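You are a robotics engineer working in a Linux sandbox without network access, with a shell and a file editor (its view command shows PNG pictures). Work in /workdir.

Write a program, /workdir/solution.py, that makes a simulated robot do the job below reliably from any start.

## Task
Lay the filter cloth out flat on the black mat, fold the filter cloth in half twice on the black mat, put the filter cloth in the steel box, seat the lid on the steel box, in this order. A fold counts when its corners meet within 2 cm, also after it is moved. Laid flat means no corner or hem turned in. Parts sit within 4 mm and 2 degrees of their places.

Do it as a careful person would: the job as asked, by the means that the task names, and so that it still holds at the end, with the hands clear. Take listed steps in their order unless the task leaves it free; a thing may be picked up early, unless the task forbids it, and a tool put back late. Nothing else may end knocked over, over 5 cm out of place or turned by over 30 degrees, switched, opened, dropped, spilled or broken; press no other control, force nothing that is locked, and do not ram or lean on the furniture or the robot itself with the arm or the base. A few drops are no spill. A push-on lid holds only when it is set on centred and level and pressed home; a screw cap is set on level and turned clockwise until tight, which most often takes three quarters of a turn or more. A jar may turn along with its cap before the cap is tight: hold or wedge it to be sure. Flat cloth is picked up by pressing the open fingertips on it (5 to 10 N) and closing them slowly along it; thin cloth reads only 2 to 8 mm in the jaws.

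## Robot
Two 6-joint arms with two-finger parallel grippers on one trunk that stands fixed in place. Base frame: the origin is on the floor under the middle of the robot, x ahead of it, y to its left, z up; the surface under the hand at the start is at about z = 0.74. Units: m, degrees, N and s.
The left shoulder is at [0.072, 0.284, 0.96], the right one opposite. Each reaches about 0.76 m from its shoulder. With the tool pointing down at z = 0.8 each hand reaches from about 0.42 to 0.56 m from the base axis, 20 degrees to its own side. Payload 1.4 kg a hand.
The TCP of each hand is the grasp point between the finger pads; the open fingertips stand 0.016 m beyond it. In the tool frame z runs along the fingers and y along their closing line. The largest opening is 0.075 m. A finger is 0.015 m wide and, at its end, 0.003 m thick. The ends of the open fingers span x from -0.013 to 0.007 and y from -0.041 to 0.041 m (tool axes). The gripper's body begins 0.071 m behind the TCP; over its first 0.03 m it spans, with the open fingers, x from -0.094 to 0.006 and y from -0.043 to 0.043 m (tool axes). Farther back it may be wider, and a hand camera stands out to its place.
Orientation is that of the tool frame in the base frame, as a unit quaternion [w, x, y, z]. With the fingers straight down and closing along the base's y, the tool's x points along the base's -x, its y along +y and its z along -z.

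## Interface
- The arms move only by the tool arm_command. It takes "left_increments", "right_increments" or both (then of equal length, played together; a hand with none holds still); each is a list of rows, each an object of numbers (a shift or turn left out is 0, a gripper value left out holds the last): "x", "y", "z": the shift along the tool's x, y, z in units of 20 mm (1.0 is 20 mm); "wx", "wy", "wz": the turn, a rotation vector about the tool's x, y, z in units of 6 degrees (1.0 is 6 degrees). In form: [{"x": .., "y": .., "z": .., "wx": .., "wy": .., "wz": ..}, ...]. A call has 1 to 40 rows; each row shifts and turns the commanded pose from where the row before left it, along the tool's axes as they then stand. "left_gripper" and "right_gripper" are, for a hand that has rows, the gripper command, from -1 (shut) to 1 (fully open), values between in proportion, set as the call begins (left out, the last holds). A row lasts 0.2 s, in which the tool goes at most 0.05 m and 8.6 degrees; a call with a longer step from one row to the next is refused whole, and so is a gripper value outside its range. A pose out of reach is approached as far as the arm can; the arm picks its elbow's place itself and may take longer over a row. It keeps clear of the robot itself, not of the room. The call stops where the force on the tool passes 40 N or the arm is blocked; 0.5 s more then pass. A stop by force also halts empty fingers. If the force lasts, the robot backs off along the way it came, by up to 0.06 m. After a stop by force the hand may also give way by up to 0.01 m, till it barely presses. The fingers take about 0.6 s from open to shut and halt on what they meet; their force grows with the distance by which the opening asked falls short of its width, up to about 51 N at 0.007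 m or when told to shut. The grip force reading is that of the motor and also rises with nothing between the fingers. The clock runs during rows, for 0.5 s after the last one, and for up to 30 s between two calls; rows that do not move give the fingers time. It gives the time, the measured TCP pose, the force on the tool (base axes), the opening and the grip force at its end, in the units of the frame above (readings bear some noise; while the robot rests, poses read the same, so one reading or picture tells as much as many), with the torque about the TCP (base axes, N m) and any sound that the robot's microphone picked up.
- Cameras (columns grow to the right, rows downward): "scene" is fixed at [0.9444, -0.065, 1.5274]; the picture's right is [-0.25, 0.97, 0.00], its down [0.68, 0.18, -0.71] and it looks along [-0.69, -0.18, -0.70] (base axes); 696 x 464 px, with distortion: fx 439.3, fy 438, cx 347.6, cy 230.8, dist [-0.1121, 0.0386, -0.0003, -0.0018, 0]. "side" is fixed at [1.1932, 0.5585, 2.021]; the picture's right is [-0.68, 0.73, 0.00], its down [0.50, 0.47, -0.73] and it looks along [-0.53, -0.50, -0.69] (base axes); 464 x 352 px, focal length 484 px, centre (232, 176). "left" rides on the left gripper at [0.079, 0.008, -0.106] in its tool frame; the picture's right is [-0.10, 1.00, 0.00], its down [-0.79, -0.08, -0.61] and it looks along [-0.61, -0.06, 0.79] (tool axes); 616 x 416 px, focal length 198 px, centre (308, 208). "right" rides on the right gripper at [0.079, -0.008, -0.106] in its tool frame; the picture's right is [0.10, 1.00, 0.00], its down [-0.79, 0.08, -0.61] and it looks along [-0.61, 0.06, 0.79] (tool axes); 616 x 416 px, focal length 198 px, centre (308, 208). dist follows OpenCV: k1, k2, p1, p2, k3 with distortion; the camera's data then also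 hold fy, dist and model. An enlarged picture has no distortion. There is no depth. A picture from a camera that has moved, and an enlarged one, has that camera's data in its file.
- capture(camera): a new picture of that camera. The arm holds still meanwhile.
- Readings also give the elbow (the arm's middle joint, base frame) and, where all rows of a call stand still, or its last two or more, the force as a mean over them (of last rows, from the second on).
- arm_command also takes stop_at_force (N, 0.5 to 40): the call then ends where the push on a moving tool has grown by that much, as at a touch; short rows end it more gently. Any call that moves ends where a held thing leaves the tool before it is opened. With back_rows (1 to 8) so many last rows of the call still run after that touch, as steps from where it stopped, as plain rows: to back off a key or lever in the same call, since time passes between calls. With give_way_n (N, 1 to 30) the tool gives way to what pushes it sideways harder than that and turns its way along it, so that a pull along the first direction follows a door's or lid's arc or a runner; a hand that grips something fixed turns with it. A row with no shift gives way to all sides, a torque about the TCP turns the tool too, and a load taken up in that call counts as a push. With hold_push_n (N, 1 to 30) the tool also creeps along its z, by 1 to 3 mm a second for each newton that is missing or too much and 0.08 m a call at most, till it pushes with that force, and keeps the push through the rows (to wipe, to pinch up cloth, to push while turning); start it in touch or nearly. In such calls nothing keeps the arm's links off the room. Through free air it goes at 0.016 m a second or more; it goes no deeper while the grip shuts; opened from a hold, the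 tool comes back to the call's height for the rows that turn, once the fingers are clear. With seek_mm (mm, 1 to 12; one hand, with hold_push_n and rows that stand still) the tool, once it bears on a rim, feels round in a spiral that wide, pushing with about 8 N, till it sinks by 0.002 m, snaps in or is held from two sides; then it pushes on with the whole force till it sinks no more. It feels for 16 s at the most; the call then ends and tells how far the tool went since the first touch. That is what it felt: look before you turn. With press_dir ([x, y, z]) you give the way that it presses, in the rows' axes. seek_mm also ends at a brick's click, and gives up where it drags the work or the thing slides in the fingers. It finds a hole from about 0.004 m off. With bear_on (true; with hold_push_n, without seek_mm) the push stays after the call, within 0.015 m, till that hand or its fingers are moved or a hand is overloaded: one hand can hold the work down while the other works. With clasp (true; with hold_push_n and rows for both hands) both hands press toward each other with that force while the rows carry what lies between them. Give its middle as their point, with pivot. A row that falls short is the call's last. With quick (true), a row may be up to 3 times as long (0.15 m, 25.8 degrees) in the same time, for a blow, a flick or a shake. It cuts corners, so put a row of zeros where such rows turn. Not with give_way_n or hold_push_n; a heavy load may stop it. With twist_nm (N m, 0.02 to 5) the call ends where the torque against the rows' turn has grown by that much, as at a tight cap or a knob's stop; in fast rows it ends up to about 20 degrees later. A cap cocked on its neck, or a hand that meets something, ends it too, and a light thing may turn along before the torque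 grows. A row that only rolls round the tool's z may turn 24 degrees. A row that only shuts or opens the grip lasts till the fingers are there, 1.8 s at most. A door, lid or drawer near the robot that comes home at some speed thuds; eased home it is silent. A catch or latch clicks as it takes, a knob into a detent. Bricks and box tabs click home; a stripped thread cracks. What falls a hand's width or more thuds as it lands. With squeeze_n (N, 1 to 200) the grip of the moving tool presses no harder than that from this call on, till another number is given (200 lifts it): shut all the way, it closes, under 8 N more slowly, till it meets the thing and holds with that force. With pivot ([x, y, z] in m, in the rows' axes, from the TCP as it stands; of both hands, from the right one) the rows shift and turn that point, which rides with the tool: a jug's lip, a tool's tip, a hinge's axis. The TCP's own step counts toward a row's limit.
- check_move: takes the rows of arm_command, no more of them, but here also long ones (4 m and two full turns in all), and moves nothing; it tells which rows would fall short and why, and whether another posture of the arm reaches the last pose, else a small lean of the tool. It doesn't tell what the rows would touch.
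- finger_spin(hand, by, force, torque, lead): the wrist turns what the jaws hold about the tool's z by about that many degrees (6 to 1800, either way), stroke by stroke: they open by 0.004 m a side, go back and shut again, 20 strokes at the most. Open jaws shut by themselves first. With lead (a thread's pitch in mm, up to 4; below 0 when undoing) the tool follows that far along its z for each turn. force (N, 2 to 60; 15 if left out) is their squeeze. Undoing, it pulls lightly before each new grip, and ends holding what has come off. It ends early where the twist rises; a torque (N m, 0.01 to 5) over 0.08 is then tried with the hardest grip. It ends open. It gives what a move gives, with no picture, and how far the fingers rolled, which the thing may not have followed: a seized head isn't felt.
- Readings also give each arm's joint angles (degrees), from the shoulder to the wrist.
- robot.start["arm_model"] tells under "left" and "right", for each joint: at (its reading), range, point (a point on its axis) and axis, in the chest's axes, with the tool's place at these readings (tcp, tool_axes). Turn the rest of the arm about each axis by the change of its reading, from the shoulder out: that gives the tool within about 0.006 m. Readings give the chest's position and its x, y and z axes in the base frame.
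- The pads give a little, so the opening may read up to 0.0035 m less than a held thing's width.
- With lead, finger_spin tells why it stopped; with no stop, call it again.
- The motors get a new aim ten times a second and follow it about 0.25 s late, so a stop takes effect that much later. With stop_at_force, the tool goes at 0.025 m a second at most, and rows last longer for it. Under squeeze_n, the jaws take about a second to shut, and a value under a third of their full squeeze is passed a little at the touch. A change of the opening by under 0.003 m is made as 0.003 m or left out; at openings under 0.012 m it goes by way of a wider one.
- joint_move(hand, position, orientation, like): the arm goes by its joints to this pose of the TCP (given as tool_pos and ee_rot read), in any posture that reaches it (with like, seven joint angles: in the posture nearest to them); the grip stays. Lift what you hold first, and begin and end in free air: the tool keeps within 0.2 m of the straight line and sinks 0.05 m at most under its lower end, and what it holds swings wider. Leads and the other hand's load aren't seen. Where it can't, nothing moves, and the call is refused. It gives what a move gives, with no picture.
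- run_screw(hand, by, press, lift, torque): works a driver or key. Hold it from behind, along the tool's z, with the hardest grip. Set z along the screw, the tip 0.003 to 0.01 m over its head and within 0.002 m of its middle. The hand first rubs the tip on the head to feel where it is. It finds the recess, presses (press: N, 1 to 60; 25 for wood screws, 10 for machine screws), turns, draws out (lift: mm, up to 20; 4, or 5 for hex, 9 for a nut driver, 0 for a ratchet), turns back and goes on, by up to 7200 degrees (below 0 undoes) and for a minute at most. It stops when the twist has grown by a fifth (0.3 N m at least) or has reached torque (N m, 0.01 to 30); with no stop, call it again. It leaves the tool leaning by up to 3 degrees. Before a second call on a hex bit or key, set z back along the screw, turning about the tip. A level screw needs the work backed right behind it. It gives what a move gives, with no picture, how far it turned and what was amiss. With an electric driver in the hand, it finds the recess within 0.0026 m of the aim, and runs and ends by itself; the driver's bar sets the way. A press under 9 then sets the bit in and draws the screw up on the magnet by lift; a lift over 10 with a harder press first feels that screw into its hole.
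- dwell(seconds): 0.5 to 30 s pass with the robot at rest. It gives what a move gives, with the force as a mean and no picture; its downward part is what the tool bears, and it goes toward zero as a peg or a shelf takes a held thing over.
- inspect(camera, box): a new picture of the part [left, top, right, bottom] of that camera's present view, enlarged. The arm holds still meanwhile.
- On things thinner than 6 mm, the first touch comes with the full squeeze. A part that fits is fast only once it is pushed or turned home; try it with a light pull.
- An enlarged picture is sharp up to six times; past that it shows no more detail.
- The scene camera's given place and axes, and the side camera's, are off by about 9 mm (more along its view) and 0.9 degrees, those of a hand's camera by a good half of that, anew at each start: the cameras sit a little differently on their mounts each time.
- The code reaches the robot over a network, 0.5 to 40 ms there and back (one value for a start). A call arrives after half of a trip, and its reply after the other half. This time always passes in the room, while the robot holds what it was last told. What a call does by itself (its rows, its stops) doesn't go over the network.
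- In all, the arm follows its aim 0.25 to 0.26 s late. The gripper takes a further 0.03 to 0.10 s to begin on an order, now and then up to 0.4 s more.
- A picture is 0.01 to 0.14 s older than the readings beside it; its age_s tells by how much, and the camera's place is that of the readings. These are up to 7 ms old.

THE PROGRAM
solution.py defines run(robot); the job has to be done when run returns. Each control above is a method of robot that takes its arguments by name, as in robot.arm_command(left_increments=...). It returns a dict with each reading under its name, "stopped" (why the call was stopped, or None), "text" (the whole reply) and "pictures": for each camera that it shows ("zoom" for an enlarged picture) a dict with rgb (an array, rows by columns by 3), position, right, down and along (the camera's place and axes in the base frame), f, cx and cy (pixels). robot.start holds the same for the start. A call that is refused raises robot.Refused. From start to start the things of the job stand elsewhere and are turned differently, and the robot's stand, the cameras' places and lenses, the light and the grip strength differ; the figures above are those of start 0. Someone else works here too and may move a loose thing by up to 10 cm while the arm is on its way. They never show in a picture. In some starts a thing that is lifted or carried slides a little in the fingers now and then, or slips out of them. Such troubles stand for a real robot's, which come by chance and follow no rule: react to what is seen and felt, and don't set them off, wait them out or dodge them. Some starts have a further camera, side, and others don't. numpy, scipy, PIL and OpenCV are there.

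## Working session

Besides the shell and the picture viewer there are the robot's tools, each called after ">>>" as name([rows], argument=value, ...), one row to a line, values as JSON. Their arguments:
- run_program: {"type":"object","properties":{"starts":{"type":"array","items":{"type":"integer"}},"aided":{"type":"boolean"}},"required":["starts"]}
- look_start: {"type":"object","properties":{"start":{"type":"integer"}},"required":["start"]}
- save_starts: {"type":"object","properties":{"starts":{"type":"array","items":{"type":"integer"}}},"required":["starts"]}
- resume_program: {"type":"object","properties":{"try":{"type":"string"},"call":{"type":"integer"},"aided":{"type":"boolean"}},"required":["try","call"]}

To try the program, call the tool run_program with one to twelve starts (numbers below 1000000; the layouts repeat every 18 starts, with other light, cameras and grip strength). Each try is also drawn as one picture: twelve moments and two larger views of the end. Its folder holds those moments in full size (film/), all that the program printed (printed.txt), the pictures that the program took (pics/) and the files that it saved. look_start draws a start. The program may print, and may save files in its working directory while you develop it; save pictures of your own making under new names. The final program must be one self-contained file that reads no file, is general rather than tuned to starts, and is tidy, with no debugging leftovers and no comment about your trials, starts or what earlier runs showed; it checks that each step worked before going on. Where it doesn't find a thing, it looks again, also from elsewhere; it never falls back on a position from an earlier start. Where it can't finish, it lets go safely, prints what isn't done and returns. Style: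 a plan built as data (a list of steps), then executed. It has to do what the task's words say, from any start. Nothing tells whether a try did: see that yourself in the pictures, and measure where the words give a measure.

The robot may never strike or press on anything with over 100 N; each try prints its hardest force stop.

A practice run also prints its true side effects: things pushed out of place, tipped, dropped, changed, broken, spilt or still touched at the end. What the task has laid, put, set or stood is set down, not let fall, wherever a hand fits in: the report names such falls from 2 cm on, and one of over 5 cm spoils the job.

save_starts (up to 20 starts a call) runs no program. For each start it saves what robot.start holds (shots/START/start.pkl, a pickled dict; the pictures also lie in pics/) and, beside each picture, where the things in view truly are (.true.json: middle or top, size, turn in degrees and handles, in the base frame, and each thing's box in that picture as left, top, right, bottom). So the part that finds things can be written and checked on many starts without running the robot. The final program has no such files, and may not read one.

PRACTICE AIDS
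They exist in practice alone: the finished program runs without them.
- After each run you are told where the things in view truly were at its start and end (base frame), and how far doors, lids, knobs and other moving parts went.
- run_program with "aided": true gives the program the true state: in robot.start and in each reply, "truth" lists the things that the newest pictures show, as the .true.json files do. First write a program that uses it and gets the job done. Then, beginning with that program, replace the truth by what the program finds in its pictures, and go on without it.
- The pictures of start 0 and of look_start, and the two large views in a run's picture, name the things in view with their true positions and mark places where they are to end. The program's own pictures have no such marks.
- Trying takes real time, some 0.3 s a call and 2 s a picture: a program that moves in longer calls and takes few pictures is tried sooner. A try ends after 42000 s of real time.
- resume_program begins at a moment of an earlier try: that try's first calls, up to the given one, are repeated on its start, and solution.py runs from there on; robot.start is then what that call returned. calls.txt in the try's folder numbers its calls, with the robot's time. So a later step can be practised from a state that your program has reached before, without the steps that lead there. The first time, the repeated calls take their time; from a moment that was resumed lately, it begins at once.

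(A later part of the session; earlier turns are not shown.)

```bash
cd /workdir && cat src/g_cloth_hands*
```

```text
# ---------------------------------------------------------------- handling the cloth

CLOTH_SIDE = 0.318
LAYER = 0.002
SCOOP_OPENINGS = {1: 0.034, 2: 0.04, 4: 0.05}
SCOOP_STEPS = {1: 0.0013, 2: 0.0024, 4: 0.005}
SCOOP_LEADS = {1: 0.0, 2: 0.008, 4: 0.012}
SCOOP_MARGIN = 0.006
SCOOP_DEPTH = 0.02
JAW_SPEED = 0.026
PRESS_FORCE = 2.0
HOVER = 0.09
HOLDING = 0.0011
DOUBLED = 0.00205
ELBOW_SPARE = rad(37)


def side_of(hand):
    return 1 if hand.name == 'left' else -1


def upright(hand, tip, facing=None, tilt=0.0):
    """Joint angles for this place with the fingers pointing down as nearly as they can, facing so or as now."""
    way = hand.outward(tip)
    roll = np.clip(hand.q[5] if facing is None else facing - way, JOINT_LOW[5], JOINT_HIGH[5])
    guess = np.r_[hand.joints(tip, grip_axes(way, tilt))[:5], roll]
    return hand.reach(tip, grip_axes(way + roll, tilt, way), guess, np.r_[left_of(direction(way)), 0])


def watch_pose(hand, xy):
    """A pose high by the shoulder from which the hand's camera sees this place clear of the fingers."""
    way, far = hand.outward(xy), norm(xy - hand.foot[:2])
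    tilt = np.clip(np.arctan2(far - 0.13, 0.45) - rad(8), rad(12), rad(45))
    return upright(hand, at(hand.foot[:2] + 0.24 * direction(way), 0.33), way, tilt)


def park_pose(hand):
    """A pose off to the arm's own side, out of the other's way and of the cameras' view."""
    way = hand.outward((0, 0)) / 4 + side_of(hand) * rad(55)
    return upright(hand, at(hand.foot[:2] + 0.27 * direction(way), 0.3), way, rad(20))


def tipped(toward, angle):
    """The turn that tips this level direction downward."""
    return turn(np.r_[left_of(toward), 0] * angle)


class Scoop:
    """A grasp in which one finger holds the cloth down and the other sweeps a corner over the mat up against it."""

    press, aims, narrowest, slide, across = 3.0, 2, 0.014, 0.85, 0.0

    def __init__(self, hand, xy, bisector, layers, swing, side, least_tilt):
        self.hand, self.bisector, self.layers, self.least_tilt = hand, bisector, layers, least_tilt
        self.opening, self.step, self.lead = SCOOP_OPENINGS[layers], SCOOP_STEPS[layers], SCOOP_LEADS[layers]
        self.swing = swing
        self.inward = direction(heading(bisector) + self.across + swing)
        self.facing = hand.outward(xy) + wrap(heading(self.inward) + side * np.pi / 2 - hand.outward(xy))
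        self.aim_at(xy)

    def aim_at(self, xy):
        """Take this as the place to be grasped, and tilt the fingers until the arm has room to spare there."""
        hand, self.xy = self.hand, xy
        for self.tilt in np.arange(self.least_tilt, rad(49), rad(2)):
            self.place()
            self.axes = grip_axes(self.facing, self.tilt)
            self.q = hand.joints(at(self.middle), self.leaning(0))
            lifted = hand.joints(at(self.pinch, 0.015), self.leaning(1))
            self.possible = hand.can_take(self.q) and joint_room(lifted) > rad(2)
            if self.possible and min(self.q[2], lifted[2]) > ELBOW_SPARE:
                break
        fingers = hand.fingers(self.q, self.opening)
        self.possible = self.possible and all(thing.gaps(fingers).min() > 0.004 for thing in hand.obstacles.values())
        self.balls = hand.balls(self.q)
        self.cost = (self.tilt / rad(30)) ** 2 + (self.swing / rad(25)) ** 2

    def place(self):
        """Set where the open fingers come down, and where they meet."""
        heel = min(self.tilt / rad(12), 1) * 0.005 * direction(self.facing)
        self.middle = (self.xy + heel + self.inward * (self.opening / 2 - SCOOP_MARGIN)
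                       + self.opening / 2 * (self.bisector - self.inward * (self.inward @ self.bisector)))
        self.pinch = self.middle + self.opening / 2 * self.inward

    def leaning(self, shut):
        """Axes that keep the outer finger on the mat and the inner one on the cloth when the jaws are so far shut."""
        return tipped(self.inward, -self.step / max((1 - shut) * self.opening, self.narrowest)) @ self.axes

    def pose(self, height, xy=None, shut=0.0):
        drop = self.step * min((1 - shut) * self.opening / self.narrowest, 1)
        tip = at(self.middle if xy is None else xy, height + 0.005 * np.sin(self.tilt) + drop / 2)
        return self.hand.reach(tip, self.leaning(shut), self.q, self.axes[:, 1])

    def sighted(self, view, within):
        """Where a view from close by shows the place to be taken; None if it is not there."""
        outline = cloth_outline([view])
        if not len(outline.points):
            return None
        corners = [corner.handle for corner in outline.corners if corner.inward @ self.bisector > 0.3]
        places = sorted(corners, key=lambda xy: norm(xy - self.xy)) + [outline.points[outline.nearest(self.xy)]]
        return next((xy for xy in places if norm(xy - self.xy) < within), None)

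    def aimed(self, view, within):
        xy = self.sighted(view, within)
        if xy is not None:
            self.aim_at(xy)
        return xy is not None

    def miss(self):
        return self.hand.tip[:2] - self.middle

    def amiss(self, rig):
        return not -0.007 < self.miss() @ self.inward < 0.004 or norm(self.miss()) > 0.008

    def sweeping(self, shares):
        """Joint aims with which the sticking joints slide the fingers to their meeting place, as the jaws shut so far."""
        hand, start = self.hand, self.hand.tip[:2]
        path = np.array([self.pose(-0.003, start + shut * (self.pinch - start), shut) for shut in shares])
        moves, usual = path[-1] - path[0], stiction(hand.q)
        ways = np.where(np.abs(moves) > rad(0.5), np.sign(moves), np.sign(hand.aim - hand.q))
        pull = hand.bearing(np.r_[self.inward, 0])
        pull = pull * self.lead / norm(hand.pose(hand.q + pull)[0] - hand.tip)
        hand.goal, hand.load = path[-1], hand.load + pull
        return list(path + hand.load + ways * usual * np.where(ways * hand.load < 0, self.slide, 1))

    def lifting(self, stops):
        """Joint angles for stops that are so far inward of the pinch, so high, and point so far toward the cloth."""
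        route = [self.hand.q]
        for inward, height, lean in stops:
            route.append(self.hand.reach(at(self.pinch + inward * self.bisector, height),
                                         tipped(self.bisector, -rad(lean)) @ self.axes, route[-1], self.axes[:, 0]))
        return route[1:]

    def hem(self, toward):
        """The heading of the corner's hem that runs more nearly that way."""
        angle = wrap(heading(toward) - heading(self.bisector))
        return heading(toward) - angle + np.copysign(np.pi / 4, angle)

    def carrying(self, hem, yaw, over, bend):
        """Axes that keep a line of this heading level, the cloth yawed, turned over about it and bent at the tips."""
        body = left_of(direction(hem)) * np.sign(left_of(direction(hem)) @ self.bisector)
        return about_z(yaw) @ tipped(body, over) @ tipped(self.inward, bend - np.pi / 2) @ self.axes


class TipScoop(Scoop):
    """A scoop of a square corner whose tip is turned in."""

    def sighted(self, view, within):
        outline = cloth_outline([view])
        corner = outline.square_corner(outline.nearest(self.xy)) if len(outline.points) > 200 else None
        if corner and corner.doubt < 20 and norm(corner.handle - self.xy) < within:
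            return corner.handle
        return super().sighted(view, within)


class EdgeScoop(Scoop):
    """A scoop of a place on the cloth's edge, the bisector standing square to it."""

    def sighted(self, view, within):
        outline = cloth_outline([view])
        xy = outline.crossing(self.xy, self.bisector) if len(outline.points) else None
        return xy if xy is not None and norm(xy - self.xy) < within else None


class Pinch(Scoop):
    """A grasp in which both fingers press on the cloth, either side of the bisector, and gather it up."""

    press, aims, across, inset = 7.0, 1, np.pi / 2, 0.05

    def place(self):
        self.middle = self.pinch = self.xy + self.inset * self.bisector
        self.step = 0.0


class LinePinch(Pinch, EdgeScoop):
    """A pinch at the end of a printed line, or a little aside of it."""

    aims, inset, aside = 4, 0.018, np.zeros(2)

    def amiss(self, rig):
        """Whether the fingertips, where they have come down, are off the edge or off the line between them."""
        across, tip = left_of(self.bisector), self.hand.tip
        line = printed_line([rig.glance(self.hand)], tip[:2] - self.aside / 2, self.bisector, (0.0, 0.02), tip[2] - MAT_Z, 0.009)
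        note('   line', self.hand.name[0], None if line is None else np.array([(line + self.aside - self.xy) @ across, (tip[:2] - line - self.aside) @ across]))
        if line is not None:
            self.xy = self.xy + ((line + self.aside - self.xy) @ across) * across
            self.place()
        return not -0.007 < self.miss() @ self.bisector < 0.004 or abs(self.miss() @ across) > 0.0015


def scoop_options(hand, corner, layers=1, tilts=(0,), swings=(0, 15, -15, 30, -30), kind=Scoop):
    """The scoops of this corner that the hand can make, the easiest first."""
    options = [kind(hand, corner.xy, corner.inward, layers, rad(swing), side, rad(tilt))
               for swing in swings for side in (1, -1) for tilt in tilts]
    return sorted((scoop for scoop in options if scoop.possible), key=lambda scoop: scoop.cost)


def touch_down(rig, scoops):
    """Set the open fingertips on their places, again where they miss."""
    rig.line({s.hand: [s.pose(0.024)] for s in scoops}, rows=3)
    astray, leads = scoops, dict.fromkeys(scoops, 0.0)
    for left in reversed(range(scoops[0].aims)):
        rig.line({s.hand: [s.pose(0.009, s.middle + leads[s])] for s in astray}, rows=2)
        rig.line({s.hand: [s.pose(-0.003, s.middle + leads[s])] for s in astray}, speed=0.02,
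                 loads={s.hand: s.hand.bearing(-s.press * UP) for s in astray})
        note(' miss', *[np.array([s.miss() @ s.bisector, s.miss() @ left_of(s.bisector)]) for s in astray])
        astray = [s for s in astray if s.amiss(rig)]
        if not left or not astray:
            break
        leads = {s: leads[s] - 0.7 * s.miss() for s in astray}
        rig.line({s.hand: [s.pose(0.02, s.middle + leads[s])] for s in astray}, rows=2)


def sweep(rig, scoops):
    """Shut the jaws slowly while each hand follows the place where its fingers are to meet."""
    closed = JAW_SPEED * ROW_TIME * np.arange(max(s.opening for s in scoops) / JAW_SPEED / ROW_TIME + 2)
    aims = {s.hand: s.sweeping(np.minimum(closed / s.opening, 1)) for s in scoops}
    rig.command({hand: list(np.linspace(hand.aim, path[0], 3)[1:]) for hand, path in aims.items()})
    stage_scoop('ready', scoops)
    rig.command({hand: path[1:] for hand, path in aims.items()}, **rig.set_jaws(dict.fromkeys(aims, 0.0)), squeeze_n=30)
    if max(hand.width for hand in aims) > 0.006:
        rig.rest(0.5)
    note('  swept', *[f'w{s.hand.width * 1e4:.0f} lag {(s.pinch - s.hand.tip[:2]) @ s.inward * 1e3:.0f} z{(s.hand.tip[2] - MAT_Z) * 1e3:.1f}' for s in scoops])
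    stage_scoop('shut', scoops)
    for scoop in scoops:
        scoop.pinch = scoop.hand.tip[:2]
    rig.line({s.hand: [s.pose(0.016, s.pinch, 1)] for s in scoops}, speed=0.1)


def take(rig, scoops, within=0.025):
    """Look closely, set the open fingers down and sweep the cloth up; whether all hands hold it."""
    idle = {hand: park_pose(hand) for hand in rig.hands if all(s.hand is not hand for s in scoops) and hand.opening}
    for tried, steeper in enumerate((1.0, 1.4, 0.5)):
        if not rig.travel({s.hand: s.pose(HOVER) for s in scoops} | idle, openings={s.hand: s.opening for s in scoops}):
            return False
        idle = {}
        for scoop in scoops:
            scoop.step *= steeper
            stage_variant(scoop, tried)
            if not scoop.aimed(rig.look(scoop.hand.name), within + 0.01 * tried):
                note('aim failed')
                return False
        touch_down(rig, scoops)
        note(*[f'press {s.hand.name[0]} {(s.xy * 1e3).round()} in {np.degrees(heading(s.inward)):.0f} face {np.degrees(s.facing):.0f} tilt {np.degrees(s.tilt):.0f} z{(s.hand.tip[2] - MAT_Z) * 1e3:.0f} off {s.miss() @ s.bisector * 1e3:.0f},{s.miss() @ left_of(s.bisector) * 1e3:.0f} F{s.hand.force[2]:.0f} step {s.step * 1e3:.1f} |' for s in scoops])
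        stage_scoop('down', scoops)
        sweep(rig, scoops)
        stage_scoop('held', scoops)
        scoops = [s for s in scoops if s.hand.width < HOLDING]
        if not scoops:
            return True
        rig.line({s.hand: [s.pose(0.008, s.xy + SCOOP_DEPTH * s.bisector, 1)] for s in scoops}, speed=0.05)
        let_go(rig, [scoop.hand for scoop in scoops])
    return False


def left_behind(rig, scoop):
    """Whether a layer still lies on the mat where the corner was, now that the hand has lifted it off."""
    view = rig.glance(scoop.hand)
    along, aside = (part.reshape(-1, 1) for part in np.meshgrid(np.arange(0.008, 0.036, 0.002), np.linspace(-0.8, 0.8, 9)))
    spots = scoop.xy + along * (scoop.bisector + aside * left_of(scoop.bisector))
    pixels = view.project(np.c_[spots, np.full(len(spots), MAT_Z)])
    seen = view.inside(pixels) & (view.sample(np.float32(view.clear_of_gripper()), pixels) > 0.5)
    share = view.sample(np.float32(cloth_pixels(view)), pixels) @ seen / max(seen.sum(), 20)
    stage_left(scoop, share, seen.mean())
    return share > 0.04


def lay_back(rig, scoops):
    """Put scooped corners back where they lay."""
    rig.line({s.hand: [s.pose(0.035, s.pinch, 1), s.pose(0.01, s.xy + SCOOP_DEPTH * s.bisector, 1)] for s in scoops}, speed=0.1)
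    let_go(rig, [scoop.hand for scoop in scoops])


def let_go(rig, hands, opening=0.018):
    """Open the fingers a little and draw them back off the cloth."""
    rig.grip(dict.fromkeys(hands, opening), rows=2)
    routes = {}
    for hand in hands:
        tip, axes = hand.pose()
        routes[hand] = [hand.reach(tip - back * axes[:, 2] + up * UP, axes, hand.q)
                        for back, up in ((0.024, 0.006), (0.04, 0.03))]
    rig.line(routes, speed=0.12)


def pinch_anywhere(rig, outline):
    """Pinch the cloth up where it is deepest and a hand gets at it; that hand, or None."""
    depth = cv2.distanceTransform(np.uint8(outline.mask), cv2.DIST_L2, 3)[::12, ::12]
    cells = np.argwhere(depth > 8)
    for xy in TABLE_GRID.place(12 * cells[np.argsort(-depth[tuple(cells.T)])])[:80]:
        hand = min(rig.hands, key=lambda hand: norm(xy - hand.foot[:2]))
        low, high = (upright(hand, at(xy, height), hand.outward(xy)) for height in (0.002, 0.12))
        clear = all(thing.gaps(hand.fingers(low, 0.04)).min() > 0.006 for thing in rig.obstacles.values())
        if clear and not rig.obstacles['lid'].outside(xy) < 0 and norm(hand.pose(low)[0] - at(xy)) < 0.006:
            rig.travel({hand: high, rig.other(hand): park_pose(rig.other(hand))}, openings={hand: 0.04})
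            rig.line({hand: [upright(hand, at(xy, 0.03))]}, speed=0.12)
            rig.line({hand: [low]}, speed=0.03, loads={hand: hand.bearing(-PRESS_FORCE * UP, low)})
            rig.grip({hand: 0.0}, rows=9, squeeze_n=30)
            rig.line({hand: [high]}, speed=0.12)
            return hand if hand.width > HOLDING else None
    return None


def put_down(rig):
    """Lower whatever the hands still hold to just over the mat, and let it go."""
    for hand in rig.hands:
        if hand.opening == 0 and hand.width > HOLDING and hand.tip[2] > MAT_Z + 0.04:
            side = side_of(hand)
            place = np.clip(hand.tip[:2] * [1, side], [-0.12, 0.08], [0.05, 0.14]) * [1, side]
            rig.line({hand: [upright(hand, at(place, 0.015))]}, speed=0.15)
        if hand.opening == 0:
            let_go(rig, [hand], 0.03)
```

```bash
cd /workdir && cat src/h_cloth_steps*
```

```text
# ---------------------------------------------------------------- spreading

LAYING = ((0.3, 0.295, 85, -35), (0.2, 0.19, 70, -5), (0.11, 0.09, 45, 20), (0.05, 0.035, 20, 40), (0, 0.014, 0, 50))
STRAIGHTENING = ((0.008, 0.035, 20), (0.045, 0.075, 40), (0.09, 0.085, 40), (0.045, 0.072, 40), (0.01, 0.036, 40),
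                 (0, 0.022, 40))


class Site:
    """Where the cloth is to lie: its middle, and the way that leads from its near hem to its far one."""

    def __init__(self, middle, ahead):
        self.middle, self.ahead, self.left = np.array(middle), direction(ahead), left_of(direction(ahead))

    def xy(self, ahead, left=0.0):
        return self.middle + ahead * self.ahead + left * self.left


def choose_site(rig):
    near = max(-0.205, rig.left.foot[0] / 2 + rig.right.foot[0] / 2 + 0.245)
    return Site((near + CLOTH_SIDE / 2, 0.025), 0.0)


class Hold:
    """A corner in the jaws, and how the hand must turn to lay the cloth ahead of it on the site."""

    def __init__(self, scoop, toward, site):
        self.scoop, self.hand, self.hem = scoop, scoop.hand, scoop.hem(toward)
        self.yaw = heading(toward) - self.hem + wrap(heading(-side_of(self.hand) * site.left) - heading(toward))
        self.flips = direction(heading(scoop.bisector) + self.yaw) @ site.ahead < 0

    def joints(self, tip, share, steep, bend, guess):
        """For the cloth turned so far to the site, falling away ahead so steeply and bent so at the fingertips."""
        over, bend = (np.pi - steep, -bend) if self.flips else (steep, bend)
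        yaw = share * self.yaw
        return self.hand.reach(tip, self.scoop.carrying(self.hem, yaw, over, bend), guess,
                               np.r_[direction(self.hem + yaw), 0])

    def strain(self, site):
        """How far the wrist would fall short of keeping the hem untwisted."""
        lying = self.scoop.facing + self.yaw - self.flips * side_of(self.hand) * np.pi / 2
        hanging = lying + side_of(self.hand) * np.pi / 4
        rolls = [facing - self.hand.outward(site.xy(ahead, side_of(self.hand) * 0.14))
                 for facing, ahead in ((hanging, 0.2), (lying, -0.15))]
        return sum((max(abs(roll) - rad(112), 0) / rad(60)) ** 2 for roll in rolls)


def best_pair(job, corners, limit):
    """The cheapest scoops of two corners, by the left hand and the right, that keep the arms apart."""
    def cost(hold):
        return hold.scoop.cost + min(hold.strain(job.site), 2.5) + 2 * (nearly_open and not hold.flips)

    nearly_open = job.cloth.area > 0.7 * CLOTH_SIDE ** 2
    choices = [[(cost(Hold(s, other.xy - corner.xy, job.site)), s) for s in scoop_options(hand, corner)]
               for hand, corner, other in zip(job.rig.hands, corners, corners[::-1])]
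    pairs = sorted(((a + b, s, t) for a, s in choices[0] for b, t in choices[1]), key=lambda pair: pair[0])
    return next(((cost, [s, t]) for cost, s, t in pairs if cost < limit and gap_between(s.balls, t.balls) > 0.03),
                (np.inf, None))


def shunning(corner, shunned):
    return sum(cost for xy, cost in shunned if norm(corner.xy - xy) < 0.03)


def choose_hem(job):
    """Scoops for the two pointed places of the outline that most likely span a whole hem."""
    def corner_cost(corner):
        return min(corner.doubt, 12) / 4 + min(corner.blunt / 0.012, 1) + shunning(corner, job.shunned)

    outline = job.cloth
    pairs = [(corner_cost(a) + corner_cost(b) + abs(norm(a.xy - b.xy) - CLOTH_SIDE + 0.01) / 0.04
              + min(outline.bulge(a.xy, b.xy) / 0.03, 2), a, b)
             for a, b in permutations(outline.corners, 2)
             if norm(a.xy - b.xy) > 0.18 and unit(a.xy - b.xy) @ job.site.left > -0.35]
    best = (np.inf, None)
    for cost, *corners in sorted(pairs, key=lambda pair: pair[0]):
        extra, scoops = best_pair(job, corners, 2 * (best[0] - cost)) if cost < best[0] else (0, None)
        if scoops:
            best = (cost + extra / 2, scoops)
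    note('hem cost', float(best[0]))
    return best[1]


def choose_corner(rig, outline, shunned):
    """A scoop, by the left hand if it can, of the place of the outline that is most likely a corner."""
    options = [(min(corner.doubt, 30) / 3 + scoop.cost + 4 * (hand is rig.right) + 2 * shunning(corner, shunned), scoop)
               for corner in outline.corners for hand in rig.hands for scoop in scoop_options(hand, corner)[:1]]
    return [min(options, key=lambda option: option[0])[1]] if options else None


def trail_out(rig, site, hand):
    """Hang the cloth by one corner and trail it over the mat, which brings its other corners out."""
    side = side_of(hand)
    start, end = site.xy(0.14, 0.02 - 0.17 * side), site.xy(-0.11, 0.03 + 0.16 * side)
    facing = hand.outward(site.middle)
    rise = [upright(hand, at((hand.tip[:2] + start) / 2, 0.28)), upright(hand, at(start, 0.46), facing)]
    fall = [upright(hand, at(start + share * (end - start), height), facing)
            for share, height in ((0.14, 0.39), (0.8, 0.09), (1, 0.012))]
    if rig.line({hand: rise}, speed=0.25) and rig.line({hand: fall}, speed=0.18):
        let_go(rig, [hand], 0.03)


def hang_and_lay(rig, site, scoops):
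    """Lift the cloth by two places, draw it taut, and lay it out toward the robot; where tips may be tucked under."""
    left, right = rig.hands
    holds = [Hold(s, t.xy - s.xy, site) for s, t in (scoops, scoops[::-1])]
    middle, across = (left.tip + right.tip)[:2] / 2, (left.tip - right.tip)[:2]
    swing, span = wrap(heading(site.left) - heading(across)), norm(across)
    front = max(0.01 - CLOTH_SIDE / 2, 0.033 - MAT_HALF[0] - site.middle @ site.ahead)
    top = site.xy(front + 0.34)

    def lead(stops, **options):
        routes = {hand: [hand.q] for hand in rig.hands}
        for xy, width, height, share, steep, bend in stops:
            way = direction(heading(across) + share * swing)
            for hold in holds:
                tip = at(xy + side_of(hold.hand) * width / 2 * way, height)
                routes[hold.hand].append(hold.joints(tip, share, steep(hold), bend(hold), routes[hold.hand][-1]))
        if not rig.line({hand: route[1:] for hand, route in routes.items()}, **options):
            raise Failed('a corner was lost on the way')

    def rising(share):
        return (lambda hold: np.pi / 2 * (2 - share if hold.flips else share),
                lambda hold: (1 - share) * np.pi / 2 * (-1 if hold.flips else 1) - share * rad(45))

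    def fixed(steep, bend):
        return lambda hold: rad(steep), lambda hold: rad(bend)

    lead([(middle + share ** 2 * (top - middle), max(0.96 * span, share * 0.2), 0.02 + 0.32 * share ** 0.7, share,
           *rising(share ** 0.6)) for share in (0.1, 0.25, 0.5, 0.75, 1)], speed=0.22)
    for _ in range(8):
        span = norm(left.tip - right.tip)
        lead([(top, span + 0.03, 0.34, 1, *rising(1))], speed=0.05)
        if norm(left.tip - right.tip) < span + 0.018:
            break
    span = norm(left.tip - right.tip)
    note('taut', float(span), 'flips', [h.flips for h in holds], [round(np.degrees(h.yaw)) for h in holds])
    aside = np.array([max(-0.13 - site.xy(front)[0], 0.02), 0.035]) * (span > CLOTH_SIDE + 0.035)
    lead([(site.xy(front + ahead) + aside * (1 - ahead / 0.3), span + 0.008, height, 1, *fixed(steep, bend))
          for ahead, height, steep, bend in LAYING], speed=0.16)
    stage('laid', scoops)
    return [hold.hand.tip[:2] for hold in holds if hold.hand.width > DOUBLED and not hold.flips]


def flaw(outline, site):
    """How far the outline is from the whole square lying on the mat; under 1, no hem is turned in."""
    if outline.area < 0.8 * CLOTH_SIDE ** 2:
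        return np.inf
    quad = outline.quad(site.ahead)
    sides = [(a.xy, b.xy) for a, b in zip(quad, quad[1:] + quad[:1])]
    note('quad', 'sides', np.array([norm(a - b) for a, b in sides]), 'bulge', np.array([outline.bulge(a, b, 0.03) for a, b in sides]), 'blunt', np.array([c.blunt for c in quad]), 'angle', [round(np.degrees(c.angle)) for c in quad])
    return max([(1 - outline.area / CLOTH_SIDE ** 2) / 0.04]
               + [max(c.blunt / 0.036, (np.abs(c.xy) - MAT_HALF).max() / 0.015) for c in quad]
               + [max((CLOTH_SIDE - norm(a - b)) / 0.016, outline.bulge(a, b, 0.03) / 0.012) for a, b in sides])


def missing_tip(job, corner):
    """How much of the corner's tip enlarged pictures show to be missing."""
    rig, spot = job.rig, [at(corner.xy + 0.025 * corner.inward)]
    views = [rig.zoom(view, spot, 0.065) for view in job.views[:2]] + rig.fixed_views(spot, 0.065)
    return stage_tip(job, corner, views)


def turned_tips(job):
    """The corners of the open cloth whose tips stand up or are turned in, the near ones first."""
    if job.tips is None:
        allowed = 0.0055 + 0.0007 * job.tries[flatten_tips]
        job.tips = sorted((corner for corner in job.cloth.quad(job.site.ahead) if missing_tip(job, corner) > allowed),
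                          key=lambda corner: corner.xy @ job.site.ahead)
    return job.tips


def lies_open(job):
    return flaw(job.cloth, job.site) < min(0.8 + 0.05 * job.tries[spread_cloth], 1.3)


def lies_flat(job):
    return lies_open(job) and not turned_tips(job)


def lay_by(job, scoops):
    """Take the cloth by these two places and lay it out; whether it could be taken."""
    rig = job.rig
    if not take(rig, scoops, 0.035):
        return False
    job.tucked, job.limp_side = hang_and_lay(rig, job.site, scoops), 0
    job.shunned = [(hand.tip[:2], 1.0) for hand in rig.hands]
    let_go(rig, rig.hands)
    return True


def spread_cloth(job):
    """One round of spreading: lay the cloth out by a hem or, where none shows, trail it out by a corner."""
    rig, site, outline = job.rig, job.site, job.cloth
    if not len(outline.points):
        raise Failed('the cloth is not in view')
    heap = outline.area < 0.035 and np.ptp(outline.points, axis=0).max() < 0.27 or outline.middle[1] > 0.2
    stuck = job.lays >= 3 and outline.area < 0.9 * CLOTH_SIDE ** 2
    scoops = not heap and not stuck and choose_hem(job) or choose_corner(rig, outline, job.shunned)
    if not scoops or job.misses >= 3:
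        hand, job.shunned, job.lays, job.misses = pinch_anywhere(rig, outline), [], 0, 0
        return hand and trail_out(rig, site, hand)
    if len(scoops) == 2 and lay_by(job, scoops):
        job.lays, job.misses = job.lays + 1, 0
    elif len(scoops) == 1 and take(rig, scoops, 0.035):
        trail_out(rig, site, scoops[0].hand)
        job.shunned, job.lays, job.misses = [], 0, 0
    else:
        job.shunned, job.misses = job.shunned + [(scoop.xy, 3.0) for scoop in scoops], job.misses + 1


def straighten_tip(job, corner):
    """Scoop up a tip that is turned up and in, let the cloth's weight bend it back, and lay it down again."""
    rig, site = job.rig, job.site
    options = [scoop for hand in rig.hands for scoop in scoop_options(hand, corner, kind=TipScoop)]
    scoop = min(options, key=lambda scoop: scoop.cost, default=None)
    job.limp_side = np.sign((corner.xy - job.cloth.middle) @ site.left)
    if not scoop or not take(rig, [scoop], 0.025):
        job.tucked.append(corner.xy)
        raise Failed('the tip cannot be taken')
    if scoop.hand.width > DOUBLED:
        job.tucked.append(corner.xy)
    rig.line({scoop.hand: scoop.lifting(STRAIGHTENING)}, speed=0.12)
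    stage('mended', [scoop])
    let_go(rig, [scoop.hand])


def flatten_tips(job):
    """Straighten a near tip; one that is far or tucked under is got at by turning the cloth over."""
    for corner in turned_tips(job):
        near = (corner.xy - job.cloth.middle) @ job.site.ahead < 0
        if near and all(norm(corner.xy - xy) > 0.06 for xy in job.tucked):
            return straighten_tip(job, corner)
    scoops = best_pair(job, job.cloth.quad(job.site.ahead)[1:3], np.inf)[1] or choose_hem(job)
    if not scoops or not lay_by(job, scoops):
        raise Failed('the cloth cannot be turned over')


# ---------------------------------------------------------------- folding

End = namedtuple('End', 'xy inward')
STEEPER = (0.7, 1.0, 1.35)
HANG_HEIGHT = 0.178
TRAILING = ((0.235, 0.168, -5, 45), (0.195, 0.147, -5, 40), (0.14, 0.125, -5, 40), (0.08, 0.08, -5, 45),
            (0.025, 0.03, 0, 48), (0, 0.012, 0, 50))


def line_ends(job, along):
    """The two ends of the printed line that halves the cloth and runs about that way, the one behind first."""
    middle, _, angle = cv2.minAreaRect(np.float32(job.cloth.points))
    along = direction(heading(along) + wrap(rad(angle) - heading(along), np.pi / 2))
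    half = np.ptp(job.cloth.points @ along) / 2
    places = [printed_line(job.views, middle - half * way, way, (0.02, 0.06), LAYER, 0.025) for way in (along, -along)]
    if any(xy is None for xy in places):
        raise Failed('the line to fold on does not show')
    along = unit(places[1] - places[0])
    return [End(job.cloth.crossing(xy, along), way) for xy, way in zip(places, (along, -along))]


def line_pinch(hand, end, ahead, tilt, aside):
    """A pinch so far aside of this end of the line, the fingers pointing ahead by this tilt at least; or None."""
    for pinch in scoop_options(hand, End(end.xy + aside, end.inward), 1, (tilt,), (0,), LinePinch):
        if direction(pinch.facing) @ ahead > 0:
            pinch.aside = aside
            return pinch
    return None


def lead_line(rig, grips, way, stops, speed):
    """Lead the pinches through stops that give each its place, its height and how far it points against the way."""
    routes = {grip.hand: [grip.hand.q] for grip in grips}
    for stop in stops:
        for grip, (xy, height, trailing) in zip(grips, stop):
            axes = tipped(way, rad(trailing)) @ about_z(wrap(heading(way) - heading(grip.inward), np.pi)) @ grip.axes
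            routes[grip.hand].append(grip.hand.reach(at(xy, height), axes, routes[grip.hand][-1], np.r_[left_of(way), 0]))
    went = rig.line({hand: route[1:] for hand, route in routes.items()}, speed)
    if not went and len(stops) > 1 or min(hand.width for hand in routes) < HOLDING:
        raise Failed('the cloth was lost on the way')


def folding_place(job):
    """Where the middle of the cloth is to lie once folded: ahead between the arms, and clear of the box."""
    site, between = job.site, (job.rig.left.foot + job.rig.right.foot)[:2] / 2
    clear = np.clip(0.333 - (between - job.box.middle) @ site.left, 0, 0.05)
    return site.xy(-0.003, (between - site.middle) @ site.left + clear)


def fold_once(job):
    """Lift the cloth by its middle line, so that both halves hang from it, and lay them down on one side."""
    rig, ahead = job.rig, job.site.ahead
    near_end, far_end = line_ends(job, ahead)
    place = folding_place(job)
    plans = []
    for hand in rig.hands:
        way = side_of(hand) * job.site.left
        grips = [line_pinch(rig.other(hand), near_end, ahead, 6, -0.005 * way), line_pinch(hand, far_end, ahead, 36, 0.001 * way)]
        cost = norm(far_end.xy - hand.foot[:2]) + 2 * norm(place - hand.foot[:2]) + (side_of(hand) == job.limp_side)
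        plans += [(cost, way, grips)] if all(grips) else []
    if not plans:
        raise Failed('the line is out of reach')
    _, way, grips = min(plans, key=lambda plan: plan[0])
    far, job.hem_side = grips[1], -side_of(grips[1].hand)
    note('  limp', job.limp_side, 'hem', job.hem_side, 'plans', len(plans))
    if not take(rig, [far], 0.015):
        raise Failed('the line cannot be taken')
    lead_line(rig, [far], way, [[(far.pinch, 0.02, 40)]], 0.1)
    if not take(rig, grips[:1], 0.015):
        raise Failed('the line cannot be taken')
    start = np.array([grip.pinch for grip in grips])
    end = place + CLOTH_SIDE / 4 * way
    halves = np.outer([-0.5, 0.5], ahead)
    top = end - TRAILING[0][0] * way + norm(start[1] - start[0]) * halves
    lead_line(rig, grips, way, [zip(start + share * (top - start), [rise * HANG_HEIGHT] * 2, (-12, 42))
                                for share, rise in ((0.05, 0.4), (0.25, 0.8), (0.5, 1), (0.9, 1))], 0.16)
    lead_line(rig, grips, way, [zip(top + 0.02 * halves, [TRAILING[0][1]] * 2, TRAILING[0][2:])], 0.05)
    span = (far.hand.tip - grips[0].hand.tip)[:2] @ ahead + 0.004
    note('  span', np.array([norm(start[1] - start[0]), span]))
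    stage('hanging', grips, 0.17)
    lead_line(rig, grips, way, [zip(end - back * way + span * halves, [height] * 2, trailing)
                                for back, height, *trailing in TRAILING[1:]], 0.12)
    stage('laid', grips, 0.17)
    let_go(rig, rig.hands)


FOLD_ARC = ((0.03, 0.09), (0.11, 0.22), (0.3, 0.35), (0.5, 0.39), (0.68, 0.33), (0.83, 0.2), (0.95, 0.06), (1, 0))


def fold_route(scoop, other, goal, arc=FOLD_ARC):
    """Joint angles that carry a scooped corner over onto the goal, and how badly the arm manages that."""
    hand, hem = scoop.hand, scoop.hem(other.xy - scoop.xy)
    along = direction(hem)
    held = scoop.pinch - scoop.xy - 0.004 * scoop.inward
    start, end = scoop.xy + held, goal - held + 2 * (held @ along) * along
    route, strain = [scoop.q], 0.0
    for share, rise in arc:
        tip = at(start + share * (end - start), 0.015 + rise * norm(end - start))
        over = np.pi - 2 * np.arctan2(rise, share)
        relief = turn([0, scoop.tilt * (0.35 * np.sin(over) + 0.3 * over / np.pi), 0])
        axes = scoop.carrying(hem, 0, over, np.pi / 2 - over * 135 / 180) @ relief
        route.append(hand.reach(tip, axes, route[-1], np.r_[along, 0]))
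        place, actual = hand.pose(route[-1])
        strain = max(strain, norm(place - tip) / 0.002 + norm((axes.T - actual.T) @ np.r_[along, 0]) / 0.3)
    return route[1:], strain + norm(turn_vector(axes.T @ actual)) / rad(30)


def plan_fold(rig, corners, goals):
    """The cost and the scoops, by the left hand and the right, that best carry the corners onto the goals."""
    choices = []
    for hand, corner, other, goal in zip(rig.hands, corners, corners[::-1], goals):
        choices.append([])
        for scoop in scoop_options(hand, corner, 2, (0, 24), (0,)):
            route, strain = fold_route(scoop, other, goal, FOLD_ARC[1::2])
            stops = np.array([scoop.pose(HOVER), scoop.q] + route)
            between = interp1d(range(len(stops)), stops, axis=0)(np.linspace(0, len(stops) - 1, 2 * len(stops) - 1))
            choices[-1].append((scoop.cost + strain, scoop, [hand.balls(q) for q in between]))
    plans = [(a + b + max(0.03 - min(map(gap_between, left_balls, right_balls)), 0) / 0.005, [s, t])
             for a, s, left_balls in choices[0] for b, t, right_balls in choices[1]]
    return min(plans, key=lambda plan: plan[0], default=(np.inf, None))


def fold_again(job):
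    """Scoop up the two far corners and carry them over onto the near ones."""
    rig = job.rig
    near_left, far_left, far_right, near_right = job.cloth.quad(job.site.ahead)
    goals = [corner.xy + 0.002 * corner.inward for corner in (near_left, near_right)]
    cost, scoops = plan_fold(rig, (far_left, far_right), goals)
    note('fold plan', float(cost), *goals)
    for scoop in scoops or []:
        scoop.step *= STEEPER[job.tries[fold_again] % 3]
    if not scoops or not take(rig, scoops, 0.02):
        raise Failed('the corners cannot be taken')
    routes = {s.hand: fold_route(s, t, goal)[0] for s, t, goal in zip(scoops, scoops[::-1], goals)}
    lifted = rig.line({hand: route[:2] for hand, route in routes.items()}, speed=0.12)
    if not lifted or left_behind(rig, scoops[job.hem_side < 0]):
        lay_back(rig, scoops)
        raise Failed('a layer was left behind')
    if not rig.line({hand: route[2:] for hand, route in routes.items()}, speed=0.12):
        raise Failed('a corner was lost on the way')
    rig.settle(rig.hands)
    stage_fold('end', scoops)
    let_go(rig, rig.hands)


def has_shape(outline, short, long):
    """Whether the outline fills a rectangle with these sides; a flap that is off makes it wider or leaves it gaps."""
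    if not len(outline.points):
        return False
    sides = sorted(cv2.minAreaRect(np.float32(outline.points))[1])
    note('shape', np.array(sides), 'fill', outline.area / (short * long))
    return sides[0] < short + VARIANT['wide'] and sides[1] < long + VARIANT['long'] and outline.area > VARIANT['fill'] * short * long


def folded_once(job):
    return has_shape(job.cloth, CLOTH_SIDE / 2, CLOTH_SIDE)


def folded_twice(job):
    return has_shape(job.cloth, CLOTH_SIDE / 2, CLOTH_SIDE / 2)
```

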